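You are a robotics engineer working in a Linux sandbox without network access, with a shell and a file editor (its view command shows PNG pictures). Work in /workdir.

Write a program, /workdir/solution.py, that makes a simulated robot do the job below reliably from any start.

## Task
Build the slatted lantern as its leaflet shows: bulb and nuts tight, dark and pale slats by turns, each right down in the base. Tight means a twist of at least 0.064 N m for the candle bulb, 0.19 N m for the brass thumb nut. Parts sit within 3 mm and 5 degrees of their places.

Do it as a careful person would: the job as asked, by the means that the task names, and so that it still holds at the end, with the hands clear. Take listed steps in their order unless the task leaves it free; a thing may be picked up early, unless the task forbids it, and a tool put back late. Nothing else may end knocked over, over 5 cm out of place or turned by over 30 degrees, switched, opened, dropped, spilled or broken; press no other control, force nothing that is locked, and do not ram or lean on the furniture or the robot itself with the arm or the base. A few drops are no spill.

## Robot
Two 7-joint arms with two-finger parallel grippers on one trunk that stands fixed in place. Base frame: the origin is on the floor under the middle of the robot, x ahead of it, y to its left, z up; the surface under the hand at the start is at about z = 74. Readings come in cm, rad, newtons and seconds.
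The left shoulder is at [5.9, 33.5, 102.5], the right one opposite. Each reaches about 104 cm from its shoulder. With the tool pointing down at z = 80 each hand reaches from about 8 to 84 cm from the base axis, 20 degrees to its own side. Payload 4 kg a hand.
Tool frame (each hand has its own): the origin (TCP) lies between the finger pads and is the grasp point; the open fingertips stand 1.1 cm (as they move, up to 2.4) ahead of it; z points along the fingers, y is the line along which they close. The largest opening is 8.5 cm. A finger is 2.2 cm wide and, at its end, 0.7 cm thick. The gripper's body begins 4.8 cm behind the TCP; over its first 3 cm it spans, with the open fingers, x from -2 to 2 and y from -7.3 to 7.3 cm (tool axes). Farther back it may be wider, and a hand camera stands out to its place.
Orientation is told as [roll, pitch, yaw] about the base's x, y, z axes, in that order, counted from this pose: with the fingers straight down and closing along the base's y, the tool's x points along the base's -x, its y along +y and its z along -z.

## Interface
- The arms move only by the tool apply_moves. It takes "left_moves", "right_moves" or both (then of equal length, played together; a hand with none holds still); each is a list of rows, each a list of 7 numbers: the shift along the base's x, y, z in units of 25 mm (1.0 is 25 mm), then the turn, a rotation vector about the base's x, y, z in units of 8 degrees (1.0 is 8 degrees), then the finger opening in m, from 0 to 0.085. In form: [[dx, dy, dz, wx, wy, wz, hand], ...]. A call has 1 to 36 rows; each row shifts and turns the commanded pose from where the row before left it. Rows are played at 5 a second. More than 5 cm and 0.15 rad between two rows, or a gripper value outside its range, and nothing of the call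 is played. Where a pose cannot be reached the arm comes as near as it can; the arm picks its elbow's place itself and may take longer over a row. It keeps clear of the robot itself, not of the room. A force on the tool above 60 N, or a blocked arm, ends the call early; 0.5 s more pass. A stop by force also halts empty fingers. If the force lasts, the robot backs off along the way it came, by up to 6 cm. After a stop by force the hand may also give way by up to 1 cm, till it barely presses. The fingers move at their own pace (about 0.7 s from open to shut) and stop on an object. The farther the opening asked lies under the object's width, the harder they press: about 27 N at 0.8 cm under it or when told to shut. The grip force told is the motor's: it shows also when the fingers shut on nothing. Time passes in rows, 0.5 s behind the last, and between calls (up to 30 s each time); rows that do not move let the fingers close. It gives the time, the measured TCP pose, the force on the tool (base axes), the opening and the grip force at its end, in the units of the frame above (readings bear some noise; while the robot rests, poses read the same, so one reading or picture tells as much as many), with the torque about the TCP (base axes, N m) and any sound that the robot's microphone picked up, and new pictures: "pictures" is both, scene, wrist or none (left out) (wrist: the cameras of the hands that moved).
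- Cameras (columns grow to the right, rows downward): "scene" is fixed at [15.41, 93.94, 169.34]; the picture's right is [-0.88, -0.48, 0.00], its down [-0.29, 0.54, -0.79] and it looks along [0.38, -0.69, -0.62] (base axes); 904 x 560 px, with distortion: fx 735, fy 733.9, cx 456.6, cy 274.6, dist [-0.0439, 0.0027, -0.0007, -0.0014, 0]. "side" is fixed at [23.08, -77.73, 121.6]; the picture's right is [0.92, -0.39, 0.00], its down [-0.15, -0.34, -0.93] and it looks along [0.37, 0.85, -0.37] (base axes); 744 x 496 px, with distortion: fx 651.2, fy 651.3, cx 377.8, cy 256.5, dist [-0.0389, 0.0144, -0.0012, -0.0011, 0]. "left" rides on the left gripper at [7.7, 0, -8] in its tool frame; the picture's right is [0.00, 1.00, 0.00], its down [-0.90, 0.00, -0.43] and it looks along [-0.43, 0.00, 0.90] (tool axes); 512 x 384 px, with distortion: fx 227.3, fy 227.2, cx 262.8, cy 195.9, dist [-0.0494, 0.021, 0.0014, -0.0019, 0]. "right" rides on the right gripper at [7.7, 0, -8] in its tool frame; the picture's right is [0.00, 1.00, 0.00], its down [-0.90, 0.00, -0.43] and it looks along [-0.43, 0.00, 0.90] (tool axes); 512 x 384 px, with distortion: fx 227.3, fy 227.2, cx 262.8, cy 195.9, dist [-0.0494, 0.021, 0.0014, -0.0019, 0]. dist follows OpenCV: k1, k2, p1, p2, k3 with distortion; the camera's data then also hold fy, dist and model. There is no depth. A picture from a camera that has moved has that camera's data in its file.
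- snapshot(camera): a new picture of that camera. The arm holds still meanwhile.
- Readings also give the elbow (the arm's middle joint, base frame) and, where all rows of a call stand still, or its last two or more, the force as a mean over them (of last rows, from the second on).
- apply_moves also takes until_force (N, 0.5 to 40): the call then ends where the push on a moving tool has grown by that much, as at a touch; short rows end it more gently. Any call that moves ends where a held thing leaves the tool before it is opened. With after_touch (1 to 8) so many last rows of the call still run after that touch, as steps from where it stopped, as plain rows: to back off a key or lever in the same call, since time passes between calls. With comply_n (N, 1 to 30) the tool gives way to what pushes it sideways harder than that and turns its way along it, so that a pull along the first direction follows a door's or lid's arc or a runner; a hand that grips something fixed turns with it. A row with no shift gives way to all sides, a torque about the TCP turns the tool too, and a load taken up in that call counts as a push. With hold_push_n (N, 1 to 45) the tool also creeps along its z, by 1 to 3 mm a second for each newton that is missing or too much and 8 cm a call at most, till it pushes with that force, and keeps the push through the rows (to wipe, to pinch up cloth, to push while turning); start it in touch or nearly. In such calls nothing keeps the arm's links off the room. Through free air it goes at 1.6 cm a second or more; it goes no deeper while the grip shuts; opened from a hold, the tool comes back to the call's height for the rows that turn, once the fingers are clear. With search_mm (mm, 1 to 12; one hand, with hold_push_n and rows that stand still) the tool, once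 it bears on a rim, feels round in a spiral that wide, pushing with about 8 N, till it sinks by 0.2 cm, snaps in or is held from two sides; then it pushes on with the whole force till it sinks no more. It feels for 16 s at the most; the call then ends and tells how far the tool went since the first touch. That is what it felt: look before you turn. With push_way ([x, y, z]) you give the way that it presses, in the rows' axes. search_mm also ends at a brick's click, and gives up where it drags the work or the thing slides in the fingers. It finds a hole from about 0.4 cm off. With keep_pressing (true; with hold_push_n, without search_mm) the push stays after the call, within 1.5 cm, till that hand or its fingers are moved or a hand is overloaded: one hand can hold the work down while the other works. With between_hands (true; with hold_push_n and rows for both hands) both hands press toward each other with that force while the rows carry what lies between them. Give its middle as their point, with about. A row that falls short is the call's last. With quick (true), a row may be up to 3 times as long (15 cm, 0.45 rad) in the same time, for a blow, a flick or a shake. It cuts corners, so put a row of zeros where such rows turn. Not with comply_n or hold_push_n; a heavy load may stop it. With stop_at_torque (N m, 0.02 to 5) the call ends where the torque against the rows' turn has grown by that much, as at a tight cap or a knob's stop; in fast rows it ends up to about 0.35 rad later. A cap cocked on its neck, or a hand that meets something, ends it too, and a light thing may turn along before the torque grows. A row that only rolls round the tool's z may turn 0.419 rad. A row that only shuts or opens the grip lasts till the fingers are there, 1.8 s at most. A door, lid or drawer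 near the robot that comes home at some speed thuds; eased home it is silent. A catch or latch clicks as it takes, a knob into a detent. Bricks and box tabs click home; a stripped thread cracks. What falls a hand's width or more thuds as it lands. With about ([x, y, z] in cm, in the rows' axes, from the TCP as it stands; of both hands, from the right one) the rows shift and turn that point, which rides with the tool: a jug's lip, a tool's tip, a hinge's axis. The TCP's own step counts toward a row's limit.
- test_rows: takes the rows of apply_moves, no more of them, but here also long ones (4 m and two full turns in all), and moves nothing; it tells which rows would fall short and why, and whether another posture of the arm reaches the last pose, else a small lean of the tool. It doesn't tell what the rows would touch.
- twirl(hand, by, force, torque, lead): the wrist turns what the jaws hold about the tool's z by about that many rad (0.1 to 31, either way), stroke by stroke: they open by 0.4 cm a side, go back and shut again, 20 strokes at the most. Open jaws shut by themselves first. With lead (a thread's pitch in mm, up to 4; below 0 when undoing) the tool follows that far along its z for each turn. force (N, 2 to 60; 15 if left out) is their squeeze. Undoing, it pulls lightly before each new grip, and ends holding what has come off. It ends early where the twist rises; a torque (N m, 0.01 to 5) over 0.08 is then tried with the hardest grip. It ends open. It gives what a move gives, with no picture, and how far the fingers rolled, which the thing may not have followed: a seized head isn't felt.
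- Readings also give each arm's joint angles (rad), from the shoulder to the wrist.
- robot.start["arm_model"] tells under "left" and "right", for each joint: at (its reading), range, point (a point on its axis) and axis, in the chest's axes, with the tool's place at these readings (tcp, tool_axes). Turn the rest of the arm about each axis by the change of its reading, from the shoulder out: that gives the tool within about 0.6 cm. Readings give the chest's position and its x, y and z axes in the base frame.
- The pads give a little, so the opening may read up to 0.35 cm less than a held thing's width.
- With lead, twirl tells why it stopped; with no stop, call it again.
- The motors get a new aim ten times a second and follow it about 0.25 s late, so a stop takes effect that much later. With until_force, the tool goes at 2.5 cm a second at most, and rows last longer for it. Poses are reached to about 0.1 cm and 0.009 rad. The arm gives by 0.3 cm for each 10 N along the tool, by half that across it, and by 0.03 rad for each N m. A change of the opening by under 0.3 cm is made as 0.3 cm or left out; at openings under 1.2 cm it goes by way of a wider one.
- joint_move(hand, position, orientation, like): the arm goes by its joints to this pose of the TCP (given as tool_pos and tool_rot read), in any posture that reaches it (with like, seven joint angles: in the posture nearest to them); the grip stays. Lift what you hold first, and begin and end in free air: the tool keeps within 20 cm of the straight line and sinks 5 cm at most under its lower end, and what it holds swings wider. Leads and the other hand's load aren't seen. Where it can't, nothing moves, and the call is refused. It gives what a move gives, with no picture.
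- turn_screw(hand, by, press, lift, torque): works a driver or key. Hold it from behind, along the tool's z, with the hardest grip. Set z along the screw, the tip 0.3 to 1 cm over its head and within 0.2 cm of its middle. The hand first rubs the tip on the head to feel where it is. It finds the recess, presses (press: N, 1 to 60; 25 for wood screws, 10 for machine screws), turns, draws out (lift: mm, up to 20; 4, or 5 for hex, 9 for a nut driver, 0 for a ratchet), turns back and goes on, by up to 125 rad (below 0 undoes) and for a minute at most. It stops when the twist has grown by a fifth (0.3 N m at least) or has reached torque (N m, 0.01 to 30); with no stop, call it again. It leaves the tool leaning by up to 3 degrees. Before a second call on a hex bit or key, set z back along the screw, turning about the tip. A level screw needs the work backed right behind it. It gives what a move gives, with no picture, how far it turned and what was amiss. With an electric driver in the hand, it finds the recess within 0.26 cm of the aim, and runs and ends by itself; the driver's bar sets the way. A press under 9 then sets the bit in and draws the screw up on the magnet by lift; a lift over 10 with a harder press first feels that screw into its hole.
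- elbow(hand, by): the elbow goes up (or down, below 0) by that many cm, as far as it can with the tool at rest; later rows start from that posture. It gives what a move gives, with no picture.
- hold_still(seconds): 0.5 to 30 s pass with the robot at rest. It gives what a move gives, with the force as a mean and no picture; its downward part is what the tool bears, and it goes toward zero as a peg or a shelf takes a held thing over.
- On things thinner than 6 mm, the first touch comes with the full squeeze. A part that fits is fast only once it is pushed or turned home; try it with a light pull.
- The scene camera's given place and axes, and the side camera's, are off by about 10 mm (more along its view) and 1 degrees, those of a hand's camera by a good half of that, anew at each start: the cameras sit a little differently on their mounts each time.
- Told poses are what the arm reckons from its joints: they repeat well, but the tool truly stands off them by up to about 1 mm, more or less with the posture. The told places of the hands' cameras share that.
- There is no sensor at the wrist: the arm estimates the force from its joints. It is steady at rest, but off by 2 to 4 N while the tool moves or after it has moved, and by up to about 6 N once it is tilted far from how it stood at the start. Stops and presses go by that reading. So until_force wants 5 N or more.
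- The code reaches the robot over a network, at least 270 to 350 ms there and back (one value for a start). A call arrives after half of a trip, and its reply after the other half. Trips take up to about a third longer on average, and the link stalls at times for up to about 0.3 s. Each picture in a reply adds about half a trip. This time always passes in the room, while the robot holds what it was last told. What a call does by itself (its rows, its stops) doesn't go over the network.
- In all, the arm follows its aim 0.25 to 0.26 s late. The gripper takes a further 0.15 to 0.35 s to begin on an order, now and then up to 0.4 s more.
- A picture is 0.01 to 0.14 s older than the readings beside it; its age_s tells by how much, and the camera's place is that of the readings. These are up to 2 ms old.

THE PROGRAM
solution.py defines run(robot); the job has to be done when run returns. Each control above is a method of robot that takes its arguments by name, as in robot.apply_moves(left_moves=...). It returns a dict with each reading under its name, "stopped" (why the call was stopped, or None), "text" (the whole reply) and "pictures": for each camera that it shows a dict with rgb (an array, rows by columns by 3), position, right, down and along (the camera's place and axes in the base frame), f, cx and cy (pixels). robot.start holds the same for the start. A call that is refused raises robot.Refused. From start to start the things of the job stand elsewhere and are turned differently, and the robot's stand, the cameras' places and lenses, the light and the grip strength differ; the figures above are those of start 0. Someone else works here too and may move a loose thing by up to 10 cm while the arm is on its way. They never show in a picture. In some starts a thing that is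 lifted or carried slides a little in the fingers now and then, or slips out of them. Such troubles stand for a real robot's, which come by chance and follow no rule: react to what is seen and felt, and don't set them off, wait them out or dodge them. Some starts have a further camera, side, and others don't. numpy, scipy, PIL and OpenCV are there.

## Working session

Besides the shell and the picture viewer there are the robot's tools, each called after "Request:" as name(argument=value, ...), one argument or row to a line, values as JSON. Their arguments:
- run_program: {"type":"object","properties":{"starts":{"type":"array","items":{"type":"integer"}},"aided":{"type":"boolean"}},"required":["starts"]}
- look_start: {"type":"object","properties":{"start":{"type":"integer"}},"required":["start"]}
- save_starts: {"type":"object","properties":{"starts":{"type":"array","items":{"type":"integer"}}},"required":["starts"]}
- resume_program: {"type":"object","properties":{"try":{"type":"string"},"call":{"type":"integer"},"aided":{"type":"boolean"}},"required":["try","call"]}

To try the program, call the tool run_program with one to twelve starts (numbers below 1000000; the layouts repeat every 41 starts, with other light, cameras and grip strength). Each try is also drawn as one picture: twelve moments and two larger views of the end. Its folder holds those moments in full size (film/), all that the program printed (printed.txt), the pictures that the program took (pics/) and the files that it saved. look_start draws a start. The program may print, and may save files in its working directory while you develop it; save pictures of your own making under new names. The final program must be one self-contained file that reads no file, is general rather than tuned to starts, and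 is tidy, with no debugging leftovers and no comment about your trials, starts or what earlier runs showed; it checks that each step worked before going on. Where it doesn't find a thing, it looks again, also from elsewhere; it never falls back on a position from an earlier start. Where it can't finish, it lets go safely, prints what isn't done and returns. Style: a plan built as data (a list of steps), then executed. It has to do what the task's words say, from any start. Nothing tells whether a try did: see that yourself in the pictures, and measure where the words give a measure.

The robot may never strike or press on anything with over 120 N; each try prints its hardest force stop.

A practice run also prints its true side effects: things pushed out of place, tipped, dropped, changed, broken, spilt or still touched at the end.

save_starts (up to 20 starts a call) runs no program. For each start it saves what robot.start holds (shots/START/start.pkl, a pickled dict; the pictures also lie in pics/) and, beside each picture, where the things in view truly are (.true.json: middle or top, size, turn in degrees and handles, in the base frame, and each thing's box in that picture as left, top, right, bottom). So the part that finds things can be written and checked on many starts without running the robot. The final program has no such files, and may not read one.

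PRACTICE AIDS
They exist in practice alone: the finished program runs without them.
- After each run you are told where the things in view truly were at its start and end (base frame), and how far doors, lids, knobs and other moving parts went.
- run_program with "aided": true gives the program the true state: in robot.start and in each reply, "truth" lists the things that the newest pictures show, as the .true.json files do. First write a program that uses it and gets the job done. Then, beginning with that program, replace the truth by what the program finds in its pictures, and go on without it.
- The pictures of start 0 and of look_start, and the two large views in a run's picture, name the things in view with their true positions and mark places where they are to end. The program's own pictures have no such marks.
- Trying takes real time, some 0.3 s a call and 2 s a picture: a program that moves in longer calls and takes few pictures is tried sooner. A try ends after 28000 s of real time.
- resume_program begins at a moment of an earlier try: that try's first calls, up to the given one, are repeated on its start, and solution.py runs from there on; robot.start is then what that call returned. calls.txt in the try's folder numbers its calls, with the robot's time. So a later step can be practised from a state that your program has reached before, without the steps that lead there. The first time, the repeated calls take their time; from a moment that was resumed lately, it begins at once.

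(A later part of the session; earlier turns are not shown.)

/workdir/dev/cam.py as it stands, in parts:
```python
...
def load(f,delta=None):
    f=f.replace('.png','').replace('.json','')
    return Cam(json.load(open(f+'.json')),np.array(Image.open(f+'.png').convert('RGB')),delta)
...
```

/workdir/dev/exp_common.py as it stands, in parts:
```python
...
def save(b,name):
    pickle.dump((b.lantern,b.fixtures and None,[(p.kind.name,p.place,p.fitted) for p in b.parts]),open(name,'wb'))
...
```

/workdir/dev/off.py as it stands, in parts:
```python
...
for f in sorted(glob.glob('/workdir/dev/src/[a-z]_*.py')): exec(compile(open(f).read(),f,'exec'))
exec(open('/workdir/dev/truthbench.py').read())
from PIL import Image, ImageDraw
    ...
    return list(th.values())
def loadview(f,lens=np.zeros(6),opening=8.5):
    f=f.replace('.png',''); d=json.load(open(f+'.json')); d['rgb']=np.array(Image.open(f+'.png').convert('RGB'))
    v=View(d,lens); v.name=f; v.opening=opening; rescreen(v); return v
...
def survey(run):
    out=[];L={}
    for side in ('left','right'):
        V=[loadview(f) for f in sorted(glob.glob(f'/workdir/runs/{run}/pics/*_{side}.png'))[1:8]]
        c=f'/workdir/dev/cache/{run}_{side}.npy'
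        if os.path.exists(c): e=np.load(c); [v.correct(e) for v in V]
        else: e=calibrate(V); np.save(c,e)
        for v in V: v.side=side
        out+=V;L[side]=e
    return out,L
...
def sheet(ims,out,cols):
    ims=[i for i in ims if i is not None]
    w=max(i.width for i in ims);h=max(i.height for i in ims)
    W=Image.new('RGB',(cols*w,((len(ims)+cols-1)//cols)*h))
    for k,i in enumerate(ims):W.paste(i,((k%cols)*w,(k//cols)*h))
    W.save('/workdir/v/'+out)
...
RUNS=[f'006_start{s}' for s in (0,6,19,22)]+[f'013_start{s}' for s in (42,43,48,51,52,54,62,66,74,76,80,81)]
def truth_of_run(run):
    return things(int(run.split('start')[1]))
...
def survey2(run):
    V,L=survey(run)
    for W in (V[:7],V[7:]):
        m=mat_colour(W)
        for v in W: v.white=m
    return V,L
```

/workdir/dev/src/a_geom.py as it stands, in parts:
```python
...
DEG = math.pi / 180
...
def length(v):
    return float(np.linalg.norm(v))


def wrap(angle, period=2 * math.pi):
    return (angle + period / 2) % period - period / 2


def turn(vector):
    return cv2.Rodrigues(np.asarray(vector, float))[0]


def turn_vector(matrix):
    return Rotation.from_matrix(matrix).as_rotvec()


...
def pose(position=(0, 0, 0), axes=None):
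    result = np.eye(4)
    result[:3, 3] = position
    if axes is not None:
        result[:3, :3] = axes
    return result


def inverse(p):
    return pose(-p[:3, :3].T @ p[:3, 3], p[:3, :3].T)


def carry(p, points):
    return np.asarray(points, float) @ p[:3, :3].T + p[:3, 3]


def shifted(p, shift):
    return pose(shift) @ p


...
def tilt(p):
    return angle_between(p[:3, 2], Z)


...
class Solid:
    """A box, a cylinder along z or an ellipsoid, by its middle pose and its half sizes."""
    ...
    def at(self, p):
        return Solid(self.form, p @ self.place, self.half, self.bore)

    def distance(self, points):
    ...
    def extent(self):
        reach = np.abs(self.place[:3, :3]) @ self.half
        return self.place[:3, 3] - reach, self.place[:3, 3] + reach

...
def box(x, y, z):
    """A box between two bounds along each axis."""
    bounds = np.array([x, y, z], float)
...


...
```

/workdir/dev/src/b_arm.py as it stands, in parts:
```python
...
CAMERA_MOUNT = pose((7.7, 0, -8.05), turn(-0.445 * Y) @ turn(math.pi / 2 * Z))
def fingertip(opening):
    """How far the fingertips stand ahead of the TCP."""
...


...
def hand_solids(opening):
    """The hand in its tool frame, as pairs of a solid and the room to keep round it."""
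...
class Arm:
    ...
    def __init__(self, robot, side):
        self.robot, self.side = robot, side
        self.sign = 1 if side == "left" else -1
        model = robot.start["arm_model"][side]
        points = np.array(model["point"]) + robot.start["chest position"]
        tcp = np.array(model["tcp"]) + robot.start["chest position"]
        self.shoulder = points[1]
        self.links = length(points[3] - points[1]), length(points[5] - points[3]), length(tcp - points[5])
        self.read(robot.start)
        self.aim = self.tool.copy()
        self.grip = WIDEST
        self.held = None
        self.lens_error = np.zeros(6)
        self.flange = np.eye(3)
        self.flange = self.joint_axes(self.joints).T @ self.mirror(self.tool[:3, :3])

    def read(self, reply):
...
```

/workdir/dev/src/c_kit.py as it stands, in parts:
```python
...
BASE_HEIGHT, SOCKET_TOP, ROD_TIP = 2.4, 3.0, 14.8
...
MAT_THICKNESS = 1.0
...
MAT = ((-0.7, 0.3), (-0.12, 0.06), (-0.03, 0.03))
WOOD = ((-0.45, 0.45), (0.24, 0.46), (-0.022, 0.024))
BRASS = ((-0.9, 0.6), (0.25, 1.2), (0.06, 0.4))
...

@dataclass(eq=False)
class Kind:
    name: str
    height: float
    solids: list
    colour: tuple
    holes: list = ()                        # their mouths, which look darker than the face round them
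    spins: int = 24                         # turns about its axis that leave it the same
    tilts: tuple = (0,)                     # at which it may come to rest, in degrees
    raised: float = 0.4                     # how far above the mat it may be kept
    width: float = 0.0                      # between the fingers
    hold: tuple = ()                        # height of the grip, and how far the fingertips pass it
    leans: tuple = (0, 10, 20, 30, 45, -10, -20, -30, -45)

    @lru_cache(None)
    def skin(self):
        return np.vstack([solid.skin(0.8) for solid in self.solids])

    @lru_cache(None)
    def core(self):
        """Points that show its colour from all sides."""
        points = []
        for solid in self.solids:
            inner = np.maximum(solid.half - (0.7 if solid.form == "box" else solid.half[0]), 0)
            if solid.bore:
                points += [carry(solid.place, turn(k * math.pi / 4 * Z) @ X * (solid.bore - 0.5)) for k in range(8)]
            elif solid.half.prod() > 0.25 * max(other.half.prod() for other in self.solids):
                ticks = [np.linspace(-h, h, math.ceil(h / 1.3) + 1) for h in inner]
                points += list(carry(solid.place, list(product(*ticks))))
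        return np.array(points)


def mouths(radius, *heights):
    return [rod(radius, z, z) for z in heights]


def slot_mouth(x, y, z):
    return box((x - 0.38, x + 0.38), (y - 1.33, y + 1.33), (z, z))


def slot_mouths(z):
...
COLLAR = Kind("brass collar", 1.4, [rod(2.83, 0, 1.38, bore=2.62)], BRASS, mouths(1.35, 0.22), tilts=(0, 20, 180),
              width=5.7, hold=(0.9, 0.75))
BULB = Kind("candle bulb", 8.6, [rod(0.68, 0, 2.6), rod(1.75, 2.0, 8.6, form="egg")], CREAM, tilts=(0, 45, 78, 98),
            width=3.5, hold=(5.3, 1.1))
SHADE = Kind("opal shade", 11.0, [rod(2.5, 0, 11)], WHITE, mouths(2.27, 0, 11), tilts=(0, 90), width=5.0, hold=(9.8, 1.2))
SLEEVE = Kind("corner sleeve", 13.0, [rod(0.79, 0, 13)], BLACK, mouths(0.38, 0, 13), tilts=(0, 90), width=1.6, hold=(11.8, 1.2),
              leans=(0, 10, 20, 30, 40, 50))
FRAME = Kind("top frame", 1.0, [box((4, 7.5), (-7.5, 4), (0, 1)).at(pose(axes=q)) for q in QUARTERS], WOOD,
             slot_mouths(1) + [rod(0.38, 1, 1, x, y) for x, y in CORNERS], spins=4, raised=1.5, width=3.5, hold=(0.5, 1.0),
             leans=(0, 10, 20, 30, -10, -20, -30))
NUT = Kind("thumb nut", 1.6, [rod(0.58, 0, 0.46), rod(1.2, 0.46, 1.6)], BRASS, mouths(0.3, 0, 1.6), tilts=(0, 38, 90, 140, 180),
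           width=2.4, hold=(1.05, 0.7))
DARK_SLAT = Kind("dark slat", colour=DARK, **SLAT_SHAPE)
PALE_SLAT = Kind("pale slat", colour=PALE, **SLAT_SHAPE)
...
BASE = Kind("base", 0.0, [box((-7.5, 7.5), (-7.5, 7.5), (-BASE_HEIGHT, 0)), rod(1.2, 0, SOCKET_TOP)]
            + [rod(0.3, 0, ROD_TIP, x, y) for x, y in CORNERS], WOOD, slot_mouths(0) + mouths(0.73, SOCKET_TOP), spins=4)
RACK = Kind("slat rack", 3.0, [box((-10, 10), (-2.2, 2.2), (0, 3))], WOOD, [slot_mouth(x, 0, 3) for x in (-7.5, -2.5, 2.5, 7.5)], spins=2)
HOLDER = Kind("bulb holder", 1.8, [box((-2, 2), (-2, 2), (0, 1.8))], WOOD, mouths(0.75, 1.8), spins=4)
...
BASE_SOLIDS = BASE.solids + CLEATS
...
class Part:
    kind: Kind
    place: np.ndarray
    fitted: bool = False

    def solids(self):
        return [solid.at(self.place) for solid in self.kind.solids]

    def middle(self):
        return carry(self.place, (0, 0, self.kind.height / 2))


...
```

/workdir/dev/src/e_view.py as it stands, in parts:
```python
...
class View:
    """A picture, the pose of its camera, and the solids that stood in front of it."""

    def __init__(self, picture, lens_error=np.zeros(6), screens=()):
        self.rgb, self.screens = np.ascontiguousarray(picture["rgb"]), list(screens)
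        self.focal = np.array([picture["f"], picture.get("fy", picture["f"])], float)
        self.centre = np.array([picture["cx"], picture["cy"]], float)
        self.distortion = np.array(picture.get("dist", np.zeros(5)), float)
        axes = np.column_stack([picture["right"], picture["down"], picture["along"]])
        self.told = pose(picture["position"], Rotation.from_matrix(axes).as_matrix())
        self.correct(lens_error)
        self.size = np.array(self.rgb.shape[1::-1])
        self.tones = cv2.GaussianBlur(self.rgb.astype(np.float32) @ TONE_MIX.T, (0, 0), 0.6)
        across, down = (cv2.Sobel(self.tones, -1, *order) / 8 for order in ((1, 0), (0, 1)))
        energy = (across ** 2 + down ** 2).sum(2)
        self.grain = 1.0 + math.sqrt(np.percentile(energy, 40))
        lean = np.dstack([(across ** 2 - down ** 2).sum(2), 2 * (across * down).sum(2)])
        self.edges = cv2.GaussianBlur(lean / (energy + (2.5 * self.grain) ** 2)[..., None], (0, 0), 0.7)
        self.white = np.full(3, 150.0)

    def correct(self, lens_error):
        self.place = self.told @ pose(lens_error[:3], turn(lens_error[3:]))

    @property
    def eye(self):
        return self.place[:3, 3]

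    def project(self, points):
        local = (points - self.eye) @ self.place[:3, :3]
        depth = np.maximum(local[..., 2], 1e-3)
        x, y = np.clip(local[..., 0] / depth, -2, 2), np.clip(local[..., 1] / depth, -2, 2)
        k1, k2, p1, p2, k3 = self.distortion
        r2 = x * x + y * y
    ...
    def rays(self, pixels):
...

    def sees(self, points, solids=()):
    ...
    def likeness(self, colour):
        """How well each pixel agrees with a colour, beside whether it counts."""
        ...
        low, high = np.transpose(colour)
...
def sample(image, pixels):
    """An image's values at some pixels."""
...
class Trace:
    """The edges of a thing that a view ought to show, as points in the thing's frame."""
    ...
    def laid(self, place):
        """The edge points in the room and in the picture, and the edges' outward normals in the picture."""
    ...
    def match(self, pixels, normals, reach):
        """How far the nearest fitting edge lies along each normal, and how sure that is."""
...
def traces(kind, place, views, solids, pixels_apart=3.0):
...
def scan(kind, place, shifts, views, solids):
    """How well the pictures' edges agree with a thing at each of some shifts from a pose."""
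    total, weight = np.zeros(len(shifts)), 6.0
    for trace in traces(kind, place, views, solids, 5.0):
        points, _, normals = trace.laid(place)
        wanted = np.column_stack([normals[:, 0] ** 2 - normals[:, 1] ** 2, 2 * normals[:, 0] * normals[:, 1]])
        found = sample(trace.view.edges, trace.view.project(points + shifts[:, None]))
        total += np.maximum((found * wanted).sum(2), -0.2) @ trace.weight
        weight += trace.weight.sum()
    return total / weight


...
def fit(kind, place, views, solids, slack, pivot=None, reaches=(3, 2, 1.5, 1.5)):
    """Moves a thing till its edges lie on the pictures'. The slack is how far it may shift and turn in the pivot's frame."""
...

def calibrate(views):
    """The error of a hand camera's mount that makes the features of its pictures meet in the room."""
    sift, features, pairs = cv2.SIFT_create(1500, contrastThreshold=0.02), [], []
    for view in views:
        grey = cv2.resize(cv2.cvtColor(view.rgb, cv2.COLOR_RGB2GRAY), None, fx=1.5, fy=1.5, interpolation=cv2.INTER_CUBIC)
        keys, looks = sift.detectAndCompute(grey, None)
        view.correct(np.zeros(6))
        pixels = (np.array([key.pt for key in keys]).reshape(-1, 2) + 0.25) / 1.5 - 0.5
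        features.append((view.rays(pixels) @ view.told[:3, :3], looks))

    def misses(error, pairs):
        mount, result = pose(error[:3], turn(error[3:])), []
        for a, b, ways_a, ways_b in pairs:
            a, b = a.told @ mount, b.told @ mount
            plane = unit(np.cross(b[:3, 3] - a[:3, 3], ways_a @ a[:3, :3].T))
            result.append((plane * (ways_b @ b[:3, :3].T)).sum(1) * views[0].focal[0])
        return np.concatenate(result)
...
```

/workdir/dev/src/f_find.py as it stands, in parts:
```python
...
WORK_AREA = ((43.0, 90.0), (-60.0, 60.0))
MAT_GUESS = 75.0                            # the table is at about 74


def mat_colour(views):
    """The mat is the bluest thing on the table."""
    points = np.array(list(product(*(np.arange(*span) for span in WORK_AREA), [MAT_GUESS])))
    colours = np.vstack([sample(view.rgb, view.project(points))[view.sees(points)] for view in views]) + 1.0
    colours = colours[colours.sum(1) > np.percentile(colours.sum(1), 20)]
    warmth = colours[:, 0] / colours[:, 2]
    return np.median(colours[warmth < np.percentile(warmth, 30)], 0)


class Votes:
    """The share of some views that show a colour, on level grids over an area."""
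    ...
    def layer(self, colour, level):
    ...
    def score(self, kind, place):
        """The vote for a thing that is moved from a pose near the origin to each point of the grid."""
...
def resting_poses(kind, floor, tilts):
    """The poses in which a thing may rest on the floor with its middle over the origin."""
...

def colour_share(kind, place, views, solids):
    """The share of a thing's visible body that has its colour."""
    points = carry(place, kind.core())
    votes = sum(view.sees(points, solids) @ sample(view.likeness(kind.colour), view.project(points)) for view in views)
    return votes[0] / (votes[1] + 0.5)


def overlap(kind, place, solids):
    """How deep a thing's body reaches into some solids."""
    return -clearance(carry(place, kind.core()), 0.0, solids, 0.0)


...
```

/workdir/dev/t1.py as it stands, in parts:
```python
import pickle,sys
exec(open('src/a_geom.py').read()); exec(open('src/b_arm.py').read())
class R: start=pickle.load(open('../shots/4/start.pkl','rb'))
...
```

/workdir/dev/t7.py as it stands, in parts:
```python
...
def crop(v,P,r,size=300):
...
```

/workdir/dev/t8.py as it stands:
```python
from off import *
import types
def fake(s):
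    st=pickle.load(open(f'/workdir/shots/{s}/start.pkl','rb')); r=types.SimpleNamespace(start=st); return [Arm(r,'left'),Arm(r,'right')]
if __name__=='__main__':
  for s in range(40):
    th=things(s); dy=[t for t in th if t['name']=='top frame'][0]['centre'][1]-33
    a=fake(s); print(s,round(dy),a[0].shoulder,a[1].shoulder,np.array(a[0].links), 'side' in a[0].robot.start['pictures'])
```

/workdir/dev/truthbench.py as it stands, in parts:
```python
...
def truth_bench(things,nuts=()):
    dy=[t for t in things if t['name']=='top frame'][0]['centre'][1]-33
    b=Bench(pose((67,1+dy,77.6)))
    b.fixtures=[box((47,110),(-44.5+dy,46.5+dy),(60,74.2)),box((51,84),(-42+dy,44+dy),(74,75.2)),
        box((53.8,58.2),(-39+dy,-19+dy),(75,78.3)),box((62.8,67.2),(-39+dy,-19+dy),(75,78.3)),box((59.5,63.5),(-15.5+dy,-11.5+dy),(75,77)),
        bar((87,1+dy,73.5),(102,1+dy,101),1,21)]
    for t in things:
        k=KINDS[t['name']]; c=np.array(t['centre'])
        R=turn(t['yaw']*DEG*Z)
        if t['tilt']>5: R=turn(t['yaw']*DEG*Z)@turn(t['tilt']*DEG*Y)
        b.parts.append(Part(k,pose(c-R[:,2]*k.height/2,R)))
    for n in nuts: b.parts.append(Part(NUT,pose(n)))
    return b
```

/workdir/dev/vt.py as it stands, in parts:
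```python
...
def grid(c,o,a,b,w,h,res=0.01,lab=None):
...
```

```bash
cd /workdir/dev; python3 - <<'E'
s=open('src/c_kit.py').read()
old=s[s.index('@dataclass\nclass Bench'):]
new='''@dataclass
class Bench:
    """All that is known about the things on the table."""
    floor: float = 75.0                     # the mat's top; the table is at about 74
    lantern: np.ndarray = None
    mat: Solid = None
    surroundings: list = field(default_factory=list)
    fixtures: list = field(default_factory=list)
    parts: list = field(default_factory=list)

    def things(self, *without):
        """The solids that stand on the mat."""
        base = [] if self.lantern is None else [solid.at(self.lantern) for solid in BASE_SOLIDS]
        return base + [solid for part in self.fixtures + self.parts if part not in without for solid in part.solids()]

    def solids(self, *without):
        return [self.mat, *self.surroundings, *self.things(*without)]

    def loose(self, *kinds):
        return [part for part in self.parts if part.kind in kinds and not part.fitted]

    def ceiling(self):
        """The height above which the way is free."""
        return self.floor + 20.0
'''
s=s.replace(old,new); open('src/c_kit.py','w').write(s)
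s=open('src/e_view.py').read()
s=s.replace('''        points, _, normals = trace.laid(place)
        wanted''','''        some = slice(None, None, len(trace.points) // 50 + 1)
        points, _, normals = (values[some] for values in trace.laid(place))
        wanted''').replace("-0.2) @ trace.weight\n        weight += trace.weight.sum()","-0.2) @ trace.weight[some]\n        weight += trace.weight[some].sum()")
open('src/e_view.py','w').write(s)
s=open('src/f_find.py').read()
s=s.replace("MAT_GUESS = 75.0                            # the table is at about 74\n","").replace("def mat_colour(views)","def mat_colour(views, floor)").replace("[MAT_GUESS]","[floor]")
old=s[s.index('def overlap'):]
new='''def collides(kind, place, bench, others):
    """Whether a thing at a pose would reach well into the mat, the base or other things."""
    solids = [solid for part in others for solid in part.solids()]
    if bench.mat is not None:
        solids += [bench.mat, BASE.solids[0].at(bench.lantern)]
    points = carry(place, kind.skin())
    return bool(solids) and (np.min([solid.distance(points) for solid in solids], 0) < -0.3).mean() > 0.1 or any(
        length(part.middle() - carry(place, kind.height / 2 * Z)) < 1.5 for part in others)


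def judge(kind, place, views, solids, slack=(0.5, 0.5, 0.5, 0.08, 0.08, 0.08)):
    """Fits a thing, and tells the merit of the fit with its pose."""
    found = fit(kind, place, views, solids, slack)
    return found.agreement * min(1, found.seen + 0.4) * min(1, 0.5 + colour_share(kind, found.place, views, solids)), found.place


def settle(kind, guesses, shifts, views, solids):
    """The fits that grow out of the most promising of some rough poses."""
    rough = []
    for place in guesses:
        scores = scan(kind, place, shifts, views, solids)
        rough.append((scores.max(), shifted(place, shifts[scores.argmax()])))
    rough.sort(key=lambda item: -item[0])
    return [judge(kind, place, views, solids) for score, place in rough[:5] if score > 0.7 * rough[0][0]]


def find(kind, count, votes, bench, tilts):
    """Up to so many things of a kind that the bench does not know yet."""
    solids, found = bench.things(), []
    others = bench.parts + (bench.fixtures if kind in (RACK, HOLDER) else [])
    places = list(resting_poses(kind, bench.floor, tilts))
    heights = np.arange(-MAT_THICKNESS - 0.2, kind.raised + 0.1, 0.3)
    shifts = np.array(list(product(*[np.arange(-0.75, 0.8, 0.25)] * 2, heights)))
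    scores = np.array([np.maximum(*(votes.score(kind, shifted(place, z * Z)) for z in (-MAT_THICKNESS, kind.raised / 2)))
                       for place in places])
    best, tries = scores.max(0), 0
    peaks = np.argwhere((best == ndimage.maximum_filter(best, 7)) & (best > 0.05))
    for i, j in sorted(peaks, key=lambda peak: -best[tuple(peak)])[:40]:
        near = np.s_[max(i - 2, 0):i + 3, max(j - 2, 0):j + 3]
        local = scores[(slice(None), *near)].reshape(len(places), -1)
        spots = votes.grid[near].reshape(-1, 2)[local.argmax(1)]
        guesses = [shifted(places[k], (*spots[k], 0)) for k in np.argsort(-local.max(1)) if local[k].max() > 0.7 * best[i, j]]
        guesses = [place for place in guesses[:{BRASS: 45, WOOD: 6}.get(kind.colour, 14)] if not collides(kind, place, bench, others)]
        if guesses:
            fits = [f for f in settle(kind, guesses, shifts, votes.views, solids) if not collides(kind, f[1], bench, others)]
            found += sorted(fits, key=lambda item: -item[0])[:1]
            tries += 1
        kept = []
        for merit, place in sorted(found, key=lambda item: -item[0]):
            if not collides(kind, place, bench, kept):
                kept.append(Part(kind, place, merit=merit))
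        if tries >= 2 * count + 4 or sum(part.merit > 0.6 for part in kept) >= count:
            break
    return kept if found else []


def find_mat(views, floor):
    votes = Votes(views, cell=0.25)
    labels, _ = ndimage.label(ndimage.binary_opening(votes.layer(MAT, floor / votes.cell) > 0.45, iterations=3))
    sizes = np.bincount(labels.ravel())
    sizes[0] = 0
    middle, size, angle = cv2.minAreaRect(votes.grid[sizes[labels] > 0.15 * sizes.max()].astype(np.float32))
    if abs(wrap(angle, 180)) > 45:
        size = size[::-1]
    return Solid("box", pose((*middle, floor - MAT_THICKNESS / 2), turn(wrap(angle, 90) * DEG * Z)), np.array([*size, MAT_THICKNESS]) / 2)
'''
s=s.replace(old,new); open('src/f_find.py','w').write(s)
s=open('src/c_kit.py').read().replace("    fitted: bool = False\n","    fitted: bool = False\n    merit: float = 1.0                      # how well the pictures agreed with it\n"); open('src/c_kit.py','w').write(s)
s=open('off.py').read().replace("mat_colour(W)","mat_colour(W,75)"); open('off.py','w').write(s)
s=open('truthbench.py').read().replace("Bench(pose((67,1+dy,77.6)))","Bench(75.2,pose((67,1+dy,77.6)),box((51,84),(-42+dy,44+dy),(74.2,75.2)))").replace("b.fixtures=[box((47,110),(-44.5+dy,46.5+dy),(60,74.2)),box((51,84),(-42+dy,44+dy),(74,75.2)),","b.surroundings=[box((47,110),(-44.5+dy,46.5+dy),(60,74.2)),"); open('truthbench.py','w').write(s)
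s=open('src/d_plan.py').read(); open('src/d_plan.py','w').write(s)
E
cat > t13.py <<'E'
from off import *
for run in [r for r in RUNS if r.split('start')[1] in sys.argv[1:]]:
    V,L=survey2(run); tb=truth_bench(truth_of_run(run)); print(run,end=' '); T0=time.time()
    b=Bench(); votes=Votes(V)
    for k,n in ((BASE,1),(FRAME,1),(RACK,2),(HOLDER,1),(SLEEVE,4),(SHADE,1),(DARK_SLAT,4),(PALE_SLAT,4),(COLLAR,1),(BULB,1),(NUT,4)):
        t0=time.time(); F=find(k,n,votes,b,k.tilts if k in (COLLAR,BULB,NUT) else (0,)); print(f' {k.name[-6:]} {time.time()-t0:.0f}s',end=':')
        for i,q in enumerate(F[:n+1]):
            mid=q.middle(); T=[q.middle() for q in tb.parts if q.kind is k]+([tb.lantern[:3,3]] if k is BASE else [])
            e=min([mid-t for t in T],key=length) if T else None
            print('|' if i==n else '',f'{q.merit*100:.0f}',f'e{length(e)*10:.1f}' if e is not None and length(e)<1 else ','.join(f'{v:.1f}' for v in mid-(0,tb.lantern[1,3]-1,0)) if i<n else '',f't{tilt(q.place)/DEG:.0f}' if tilt(q.place)>2.5*DEG else '',end=';')
        if k in (HOLDER,PALE_SLAT,NUT): print()
        if k is BASE:
            b.lantern=F[0].place; b.floor=b.lantern[2,3]-BASE_HEIGHT; b.mat=find_mat(V,b.floor); lo,hi=b.mat.extent(); print(lo[:2],hi[:2],end='')
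            votes=Votes(V,((lo[0]-6,hi[0]),(lo[1]-4,hi[1]+4)))
        else: (b.fixtures if k in (RACK,HOLDER) else b.parts).extend(F[:n])
    pickle.dump([(p.kind.name,p.place) for p in b.parts+b.fixtures+[Part(BASE,b.lantern)]],open(f'cache/{run}.pkl','wb'))
E
export OMP_NUM_THREADS=1 OPENBLAS_NUM_THREADS=1; time (python3 t13.py 0 6 19 22 > o1.txt 2>&1 & python3 t13.py 42 43 48 51 > o2.txt 2>&1; wait); cat o1.txt o2.txt | tr -s ' ' | sed 's/ ;/;/g'
```

```text
006_start0 base 2s: 77 e0.9;[ 51.25 -41.75] [83.75 43.75] frame 1s: 72 e0.9; t rack 5s: 25 77.9,35.6,75.7; 23 75.2,38.4,75.8;| 22 t4; holder 0s: 69 61.5,-13.4,76.5;
 sleeve 1s: 72 e1.0; 72 e0.8; 65 e0.8; 57 e1.1;| 14; shade 1s: 25 e7.0;| 18; k slat 4s: 57 e1.2; 53 e1.0; 43 e4.9; 41 e5.5;| 22; e slat 5s: 59 e0.7; 56 e0.9; 52 e0.9; 33 54.9,-30.4,82.5 t3;| 33;
 collar 1s: 69 e0.6; e bulb 3s: 29 84.8,15.7,77.0 t97;| 27 t75; mb nut 9s: 80 79.3,-20.1,75.9; 76 54.7,22.1,75.9; 56 49.0,-5.8,74.9 t33; 44 49.1,15.6,75.1 t84;| 16 t90;
006_start6 base 2s: 74 e1.1;[ 51.25 -41.75] [83.75 43.75] frame 1s: 73 e1.0; t rack 4s: 52 65.1,-29.1,76.9; 25 67.4,35.6,75.7 t4; holder 1s: 43 61.6,-13.6,76.3;| 25 t3;
 sleeve 1s: 84 e1.0; 75 e0.5; 73 e0.9; 63 e0.8; shade 1s: 17 53.5,-0.6,80.2;| 15 t3; k slat 4s: 50 e1.7; 50 e1.8; 43 e4.3; 43 e3.3;| 22; e slat 5s: 57 e1.6; 53 e1.4; 52 e4.0; 33 55.3,-27.3,83.6;| 28;
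 collar 1s: 77 e1.3 t25; e bulb 3s: 29 84.8,-11.8,76.7 t97;| 26 t78; mb nut 5s: 79 57.3,13.8,75.9; 75 55.2,-5.7,75.9 t3; 73 71.6,-21.9,75.9; 56 49.5,17.1,75.0 t91;| 45 t91;
006_start19 base 1s: 65 e0.4;[ 51.25 -41.5 ] [83.5 43.75] frame 1s: 63 e0.5; t rack 4s: 51 64.9,-28.9,77.0; 27 77.9,35.6,75.8 t4;| 22; holder 0s: 60 61.4,-13.5,76.5;
 sleeve 1s: 65 e0.8; 61 e1.5; 59 e0.9; 49 e0.3;| 12; shade 1s: 17 65.9,17.9,81.2 t3;| 14; k slat 4s: 48 e3.4; 45 e2.1; 42 e0.4; 41 e2.2;| 26; e slat 5s: 47 e1.0; 47 e0.9; 46 e0.8; 30 54.2,-27.5,83.2;| 26;
 collar 1s: 74 e2.1 t4; e bulb 3s: 56 e2.9 t50;| 24 t75; mb nut 7s: 72 82.9,-20.3,75.9; 67 56.8,18.5,75.9; 61 54.0,12.0,76.0; 57 51.4,-14.1,76.0;
006_start22 base 1s: 75 e0.6;[ 51.25 -31.75] [83.75 53.75] frame 1s: 74 e0.6; t rack 4s: 26 77.9,35.4,75.7 t4; 16 66.7,34.3,75.0 t7; holder 0s: 74 61.5,-13.5,76.5;
 sleeve 0s: 80 e0.8; 78 e1.0; 75 e0.8; 72 e0.7; shade 1s: 18 63.1,14.7,79.3;| 17; k slat 4s: 56 e0.6; 48 e0.6; 44 e4.4; 44 e0.4;| 23 t3; e slat 5s: 59 e0.6; 52 e0.5; 29 50.6,21.4,83.9; 28 66.7,-23.0,82.8 t3;| 21;
 collar 1s: 75 e0.9 t4; e bulb 3s: 26 84.3,17.6,77.1 t76;| 26 t96; mb nut 6s: 80 81.7,-21.1,75.9; 78 54.0,11.9,75.9; 78 54.0,17.9,75.9; 76 53.5,-7.6,75.9;
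013_start42 base 2s: 75 e1.9;[ 51.25 -41.75] [83.75 43.5 ] frame 1s: 71 e2.0; t rack 4s: 55 65.1,-29.2,76.9; 44 65.1,-26.3,77.0;| 27; holder 0s: 69 61.6,-13.7,76.5;
 sleeve 1s: 81 e1.4; 74 e1.6; 72 e2.0; 63 e1.9; shade 1s: 19 66.8,21.2,79.5 t4;| 17; k slat 4s: 53 e2.2; 52 e1.8; 50 e2.4; 41 e2.3;| 24; e slat 5s: 65 e2.2; 60 e2.4; 55 e2.2; 32 54.4,-29.1,83.0;| 29;
 collar 1s: 67 e1.5 t3; e bulb 3s: 28 84.3,6.4,77.5 t101;| 27 t79; mb nut 6s: 74 54.1,11.8,76.0; 73 78.9,-23.3,76.0; 71 52.4,18.2,76.0; 50 49.6,-8.6,75.1 t177;
013_start43 base 2s: 79 e1.0;[ 51.25 -36.75] [83.5 48.75] frame 1s: 78 e0.9; t rack 5s: 28 77.9,35.5,75.9 t3; 23 67.3,35.4,75.9 t5; holder 0s: 69 61.4,-13.6,76.6;
 sleeve 1s: 71 e0.9; 69 e1.5; 67 e1.3; 65 e1.4; shade 1s: 28 58.5,14.8,80.0;| 15; k slat 4s: 57 e1.9; 46 e2.3; 40 e2.0; 28 55.6,-31.1,82.6;| 24; e slat 5s: 61 e1.6; 53 e1.8; 37 54.8,-23.0,84.5; 37 54.0,-36.2,82.6;| 34;
 collar 1s: 66 e0.6; e bulb 3s: 28 84.3,-21.0,77.4 t96;| 28 t102; mb nut 5s: 84 82.9,-18.3,76.0; 80 53.7,23.0,76.0; 73 57.5,-11.7,76.0; 72 47.7,12.2,74.6 t5;| 32 t89;
013_start48 base 1s: 66 e2.1;[ 51.25 -41.75] [83.75 43.75] frame 1s: 68 e1.4; t rack 5s: 50 64.9,-29.1,77.0 t3; 24 77.9,35.5,75.8 t3;| 24; holder 1s: 58 61.5,-13.6,76.4;| 31;
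 sleeve 1s: 73 e0.8; 69 e0.9; 64 e0.8; 57 e0.8;| 16; shade 1s: 23 69.4,17.5,79.2;| 19; k slat 4s: 48 e1.8; 45 e1.2; 43 e3.1; 42 e1.6;| 24; e slat 5s: 51 e1.5; 50 e0.5; 41 e6.0; 26 50.5,30.9,83.3;| 26;
 collar 1s: 65 e1.7 t3; e bulb 3s: 24 84.3,16.2,77.2 t99;| 24 t77; mb nut 5s: 71 52.4,19.3,75.8; 68 54.0,11.9,75.8; 64 51.9,-6.3,75.9 t3; 61 73.9,-16.0,75.9;| 37 t136;
013_start51 base 1s: 68 e1.9;[ 51.25 -52. ] [83.75 33.75] frame 1s: 65 e2.0; t rack 5s: 18 67.3,36.7,74.4; 16 75.9,27.3,75.2 t4;| 12; holder 1s: 45 61.5,-13.7,76.3;| 31 t6;
 sleeve 1s: 64 e3.6; 55 e4.0; 50 e2.5; 49 e3.4;| 15; shade 1s: 19 53.3,31.5,79.6;| 17; k slat 4s: 50 e3.6; 47 e4.9; 47 e3.0; 45 e3.4;| 23; e slat 5s: 57 e3.4; 51 e3.6; 35 55.5,-27.1,83.3; 24 50.5,-25.7,83.5;| 24;
 collar 1s: 66 e2.4 t3; e bulb 3s: 29 84.5,7.7,77.2 t75;| 27 t77; mb nut 9s: 74 82.7,-16.5,76.0; 65 51.3,-10.1,76.0 t4; 64 54.0,11.9,76.0; 50 52.1,21.5,76.7 t35;| 16 t90;
real	1m56.971s
user	3m48.211s
sys	0m2.766s
```

```bash
cd /workdir/dev; cat > t14.py <<'E'
from off import *
V,L=survey('013_start43'); ims=[]
PADS=Kind('pads',0,[s for s,_ in hand_solids(8.5)[:12:6]],WOOD)
for v in (V[0],V[2],V[3]):
    tool=v.told@inverse(CAMERA_MOUNT); v.screens=[]
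    t=Trace(PADS,tool,v,[]); P=t.laid(tool)[1]
    row=[]
    for x0 in (110,325):
        im=Image.fromarray(v.rgb).crop((x0,210,x0+90,310)).point(lambda p:255*(p/255)**.6).resize((450,500),Image.BICUBIC); d=ImageDraw.Draw(im)
        for p in (P-(x0,210)+.5)*5: d.rectangle([p[0]-.6,p[1]-.6,p[0]+.6,p[1]+.6],fill=(255,0,0))
        ims.append(im)
sheet([ims[i] for i in (0,2,4,1,3,5)],'a.png',3); print(L, fingertip(8.5))
d=json.load(open(V[0].name+'.json')); print(d)
E
python3 t14.py; grep -m1 -A0 ' l t=[1-9]' ../runs/013_start43/log.txt
```

```text
{'left': array([ 0.02, -0.52, -0.75, -0.  ,  0.01, -0.  ]), 'right': array([ 0.37, -0.38,  0.44, -0.01,  0.02,  0.  ])} 1.103634540212234
{'position': [48.29, 46.62, 116.57], 'right': [0.0035, 0.9389, -0.3442], 'down': [0.9022, 0.1455, 0.4061], 'along': [0.4314, -0.3119, -0.8465], 'f': 227.3, 'cx': 262.8, 'cy': 195.9, 'fy': 227.2, 'dist': [-0.0494, 0.021, 0.0014, -0.0019, 0], 'model': 'radial', 'age_s': 0.017}
             l t=2.8 [ 56.04  43.87 108.97] yaw -0 lean 20 err 0.14 0.16 f [ 1.1  0.  -0.1] tq [ 0.01  0.28 -0.15] op 8.51 sq 0.1 q [-1.17  0.96  1.72  3.06] 
```

View /workdir/v/a.png

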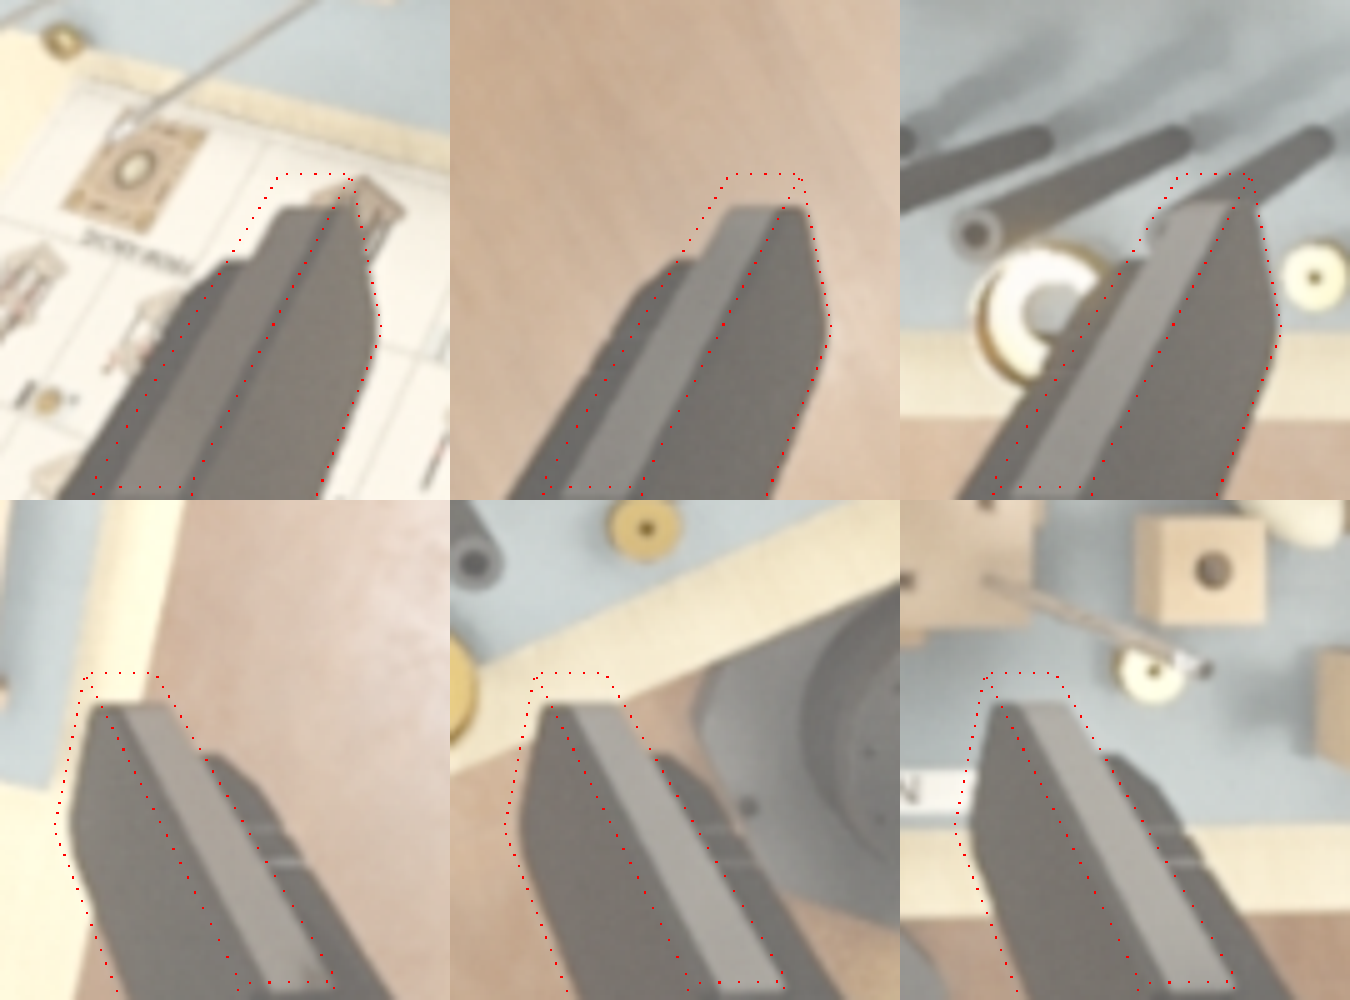

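```bash
cd /workdir/dev; python3 - <<'E'
s=open('src/e_view.py').read()
old=s[s.index('@dataclass\nclass Fit'):s.index('def calibrate')]
new='''@dataclass(eq=False)
class Body:
    """A thing to be fitted. The slack is how far it may shift and turn in the pivot's frame."""
    kind: Kind
    place: np.ndarray
    views: list
    solids: list                            # what may hide it
    slack: tuple = (1e-3,) * 3 + (1e-5,) * 3
    pivot: np.ndarray = None
    agreement: float = 0.0                  # the share of the expected edges that is there
    seen: float = 0.0                       # how many whole outlines the pictures ought to show

    def merit(self):
        share = colour_share(self.kind, self.place, self.views, self.solids)
        return self.agreement * min(1, self.seen + 0.4) * min(1, 0.5 + share)


def fit(bodies, rigs=(), reaches=(3, 2, 1.5, 1.5)):
    """Moves things, and the cameras of each rig alike, till the things' edges lie on the pictures'.

    A rig is a pair of views and their slack. Tells how each rig's cameras were moved, in their own frames."""
    found = [(n, trace) for n, body in enumerate(bodies) for trace in traces(body.kind, body.place, body.views, body.solids)]
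    pivots = [pose(carry(b.place, b.kind.height / 2 * Z)) if b.pivot is None else b.pivot for b in bodies]
    prior = np.diag(1 / np.square(np.concatenate([b.slack for b in bodies] + [slack for _, slack in rigs])))
    change, moves = np.zeros(len(prior)), [np.eye(4)] * (len(bodies) + len(rigs))
    first = {thing: thing.place for thing in [*bodies, *(view for views, _ in rigs for view in views)]}

    def levers(frame, points, pull):
        pull = pull @ frame[:3, :3]
        return np.hstack([pull, np.cross(carry(inverse(frame), points), pull)])

    for reach in reaches if found else ():
        slopes, offsets, weights, owners = [], [], [], []
        for n, trace in found:
            points, pixels, normals = trace.laid(bodies[n].place)
            offset, sure = trace.match(pixels, normals, reach)
            pull = ((trace.view.project(points + 0.01 * np.eye(3)[:, None]) - pixels) * normals).sum(2).T / 0.01
            slope = np.zeros((len(points), len(moves), 6))
            slope[:, n] = levers(shifted(pivots[n], pivots[n][:3, :3] @ moves[n][:3, 3]), points, pull)
            for m, (views, _) in enumerate(rigs, len(bodies)):
                slope[:, m] = -levers(trace.view.place, points, pull) * (trace.view in views)
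            for column, values in zip((slopes, offsets, weights, owners),
                                      (slope.reshape(len(points), -1), offset, sure * trace.weight, np.full(len(points), n))):
                column.append(values)
        slopes, offsets, weights, owners = (np.concatenate(column) for column in (slopes, offsets, weights, owners))
        step = np.zeros(len(change))
        for scale in np.array([1, 0.6, 0.4, 0.35]) * reach:
            trust = weights / (1 + ((offsets - slopes @ step) / scale) ** 2) ** 2
            step = np.linalg.solve(slopes.T @ (slopes * trust[:, None]) + prior, slopes.T @ (trust * offsets) - prior @ change)
        change = change + step
        moves = [pose(c[:3], turn(c[3:])) for c in change.reshape(-1, 6)]
        hits = weights * np.exp(-((offsets - slopes @ step) / 0.9) ** 2)
        for n, body in enumerate(bodies):
            body.place = pivots[n] @ moves[n] @ inverse(pivots[n]) @ first[body]
            body.agreement = hits[owners == n].sum() / (sum(t.weight.sum() for m, t in found if m == n) + 3)
            body.seen = sum(t.weight.sum() / t.whole for m, t in found if m == n)
        for (views, _), move in zip(rigs, moves[len(bodies):]):
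            for view in views:
                view.place = first[view] @ move
    return moves[len(bodies):]


def colour_share(kind, place, views, solids):
    """The share of a thing's visible body that has its colour."""
    points = carry(place, kind.core())
    votes = sum(view.sees(points, solids) @ sample(view.likeness(kind.colour), view.project(points)) for view in views)
    return votes[0] / (votes[1] + 0.5)


'''
s=s.replace(old,new)
s=s.replace("lens_error=np.zeros(6), screens=()","lens_error=np.eye(4), screens=()").replace("        self.correct(lens_error)\n","        self.place = self.told @ lens_error\n")
s=s.replace(s[s.index("    def correct(self"):s.index("    @property\n    def eye")],"")
s=s.replace("        view.correct(np.zeros(6))\n","").replace("view.rays(pixels) @ view.told[:3, :3]","view.rays(pixels) @ view.place[:3, :3]")
s=s.replace("""    for view in views:
        view.correct(error)
    return error""","""    return pose(error[:3], turn(error[3:]))""")
open('src/e_view.py','w').write(s)
s=open('src/f_find.py').read()
s=s.replace(s[s.index('def colour_share'):s.index('def collides')],'')
open('src/f_find.py','w').write(s)
s=open('src/b_arm.py').read().replace("self.lens_error = np.zeros(6)","self.lens_error = np.eye(4)"); open('src/b_arm.py','w').write(s)
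s=open('off.py').read()
s=s.replace("lens=np.zeros(6)","lens=np.eye(4)")
old=s[s.index("        if os.path.exists(c)"):s.index("        for v in V: v.side")]
s=s.replace(old,"""        if os.path.exists(c): e=np.load(c); e=e if e.ndim==2 else pose(e[:3],turn(e[3:]))
        else: e=calibrate(V); np.save(c,e)
        for v in V: v.place=v.told@e
""")
s+='''
def vec(T): return np.r_[T[:3,3],turn_vector(T[:3,:3])/DEG]
'''
open('off.py','w').write(s)
E
cat > t15.py <<'E'
from t8 import *
M=[]
for s in range(0,40,3):
    for a in fake(s):
        v=View(a.robot.start['pictures'][a.side]); M.append(vec(inverse(CAMERA_MOUNT)@inverse(a.tool)@v.told))
np.set_printoptions(precision=3); M=np.array(M); print(M.mean(0),M.std(0)); m=M.mean(0); T=CAMERA_MOUNT@pose(m[:3],turn(m[3:]*DEG)); print(T, math.atan2(T[0,2],T[2,2]))
E
python3 t15.py
```

```text
[ 0.006  0.006 -0.003 -0.012 -0.023  0.   ] [0.046 0.044 0.027 0.059 0.076 0.061]
[[-0.    -0.903 -0.431  7.696]
 [ 1.    -0.    -0.     0.006]
 [ 0.    -0.431  0.903 -8.055]
 [ 0.     0.     0.     1.   ]] -0.44520448842300303
```

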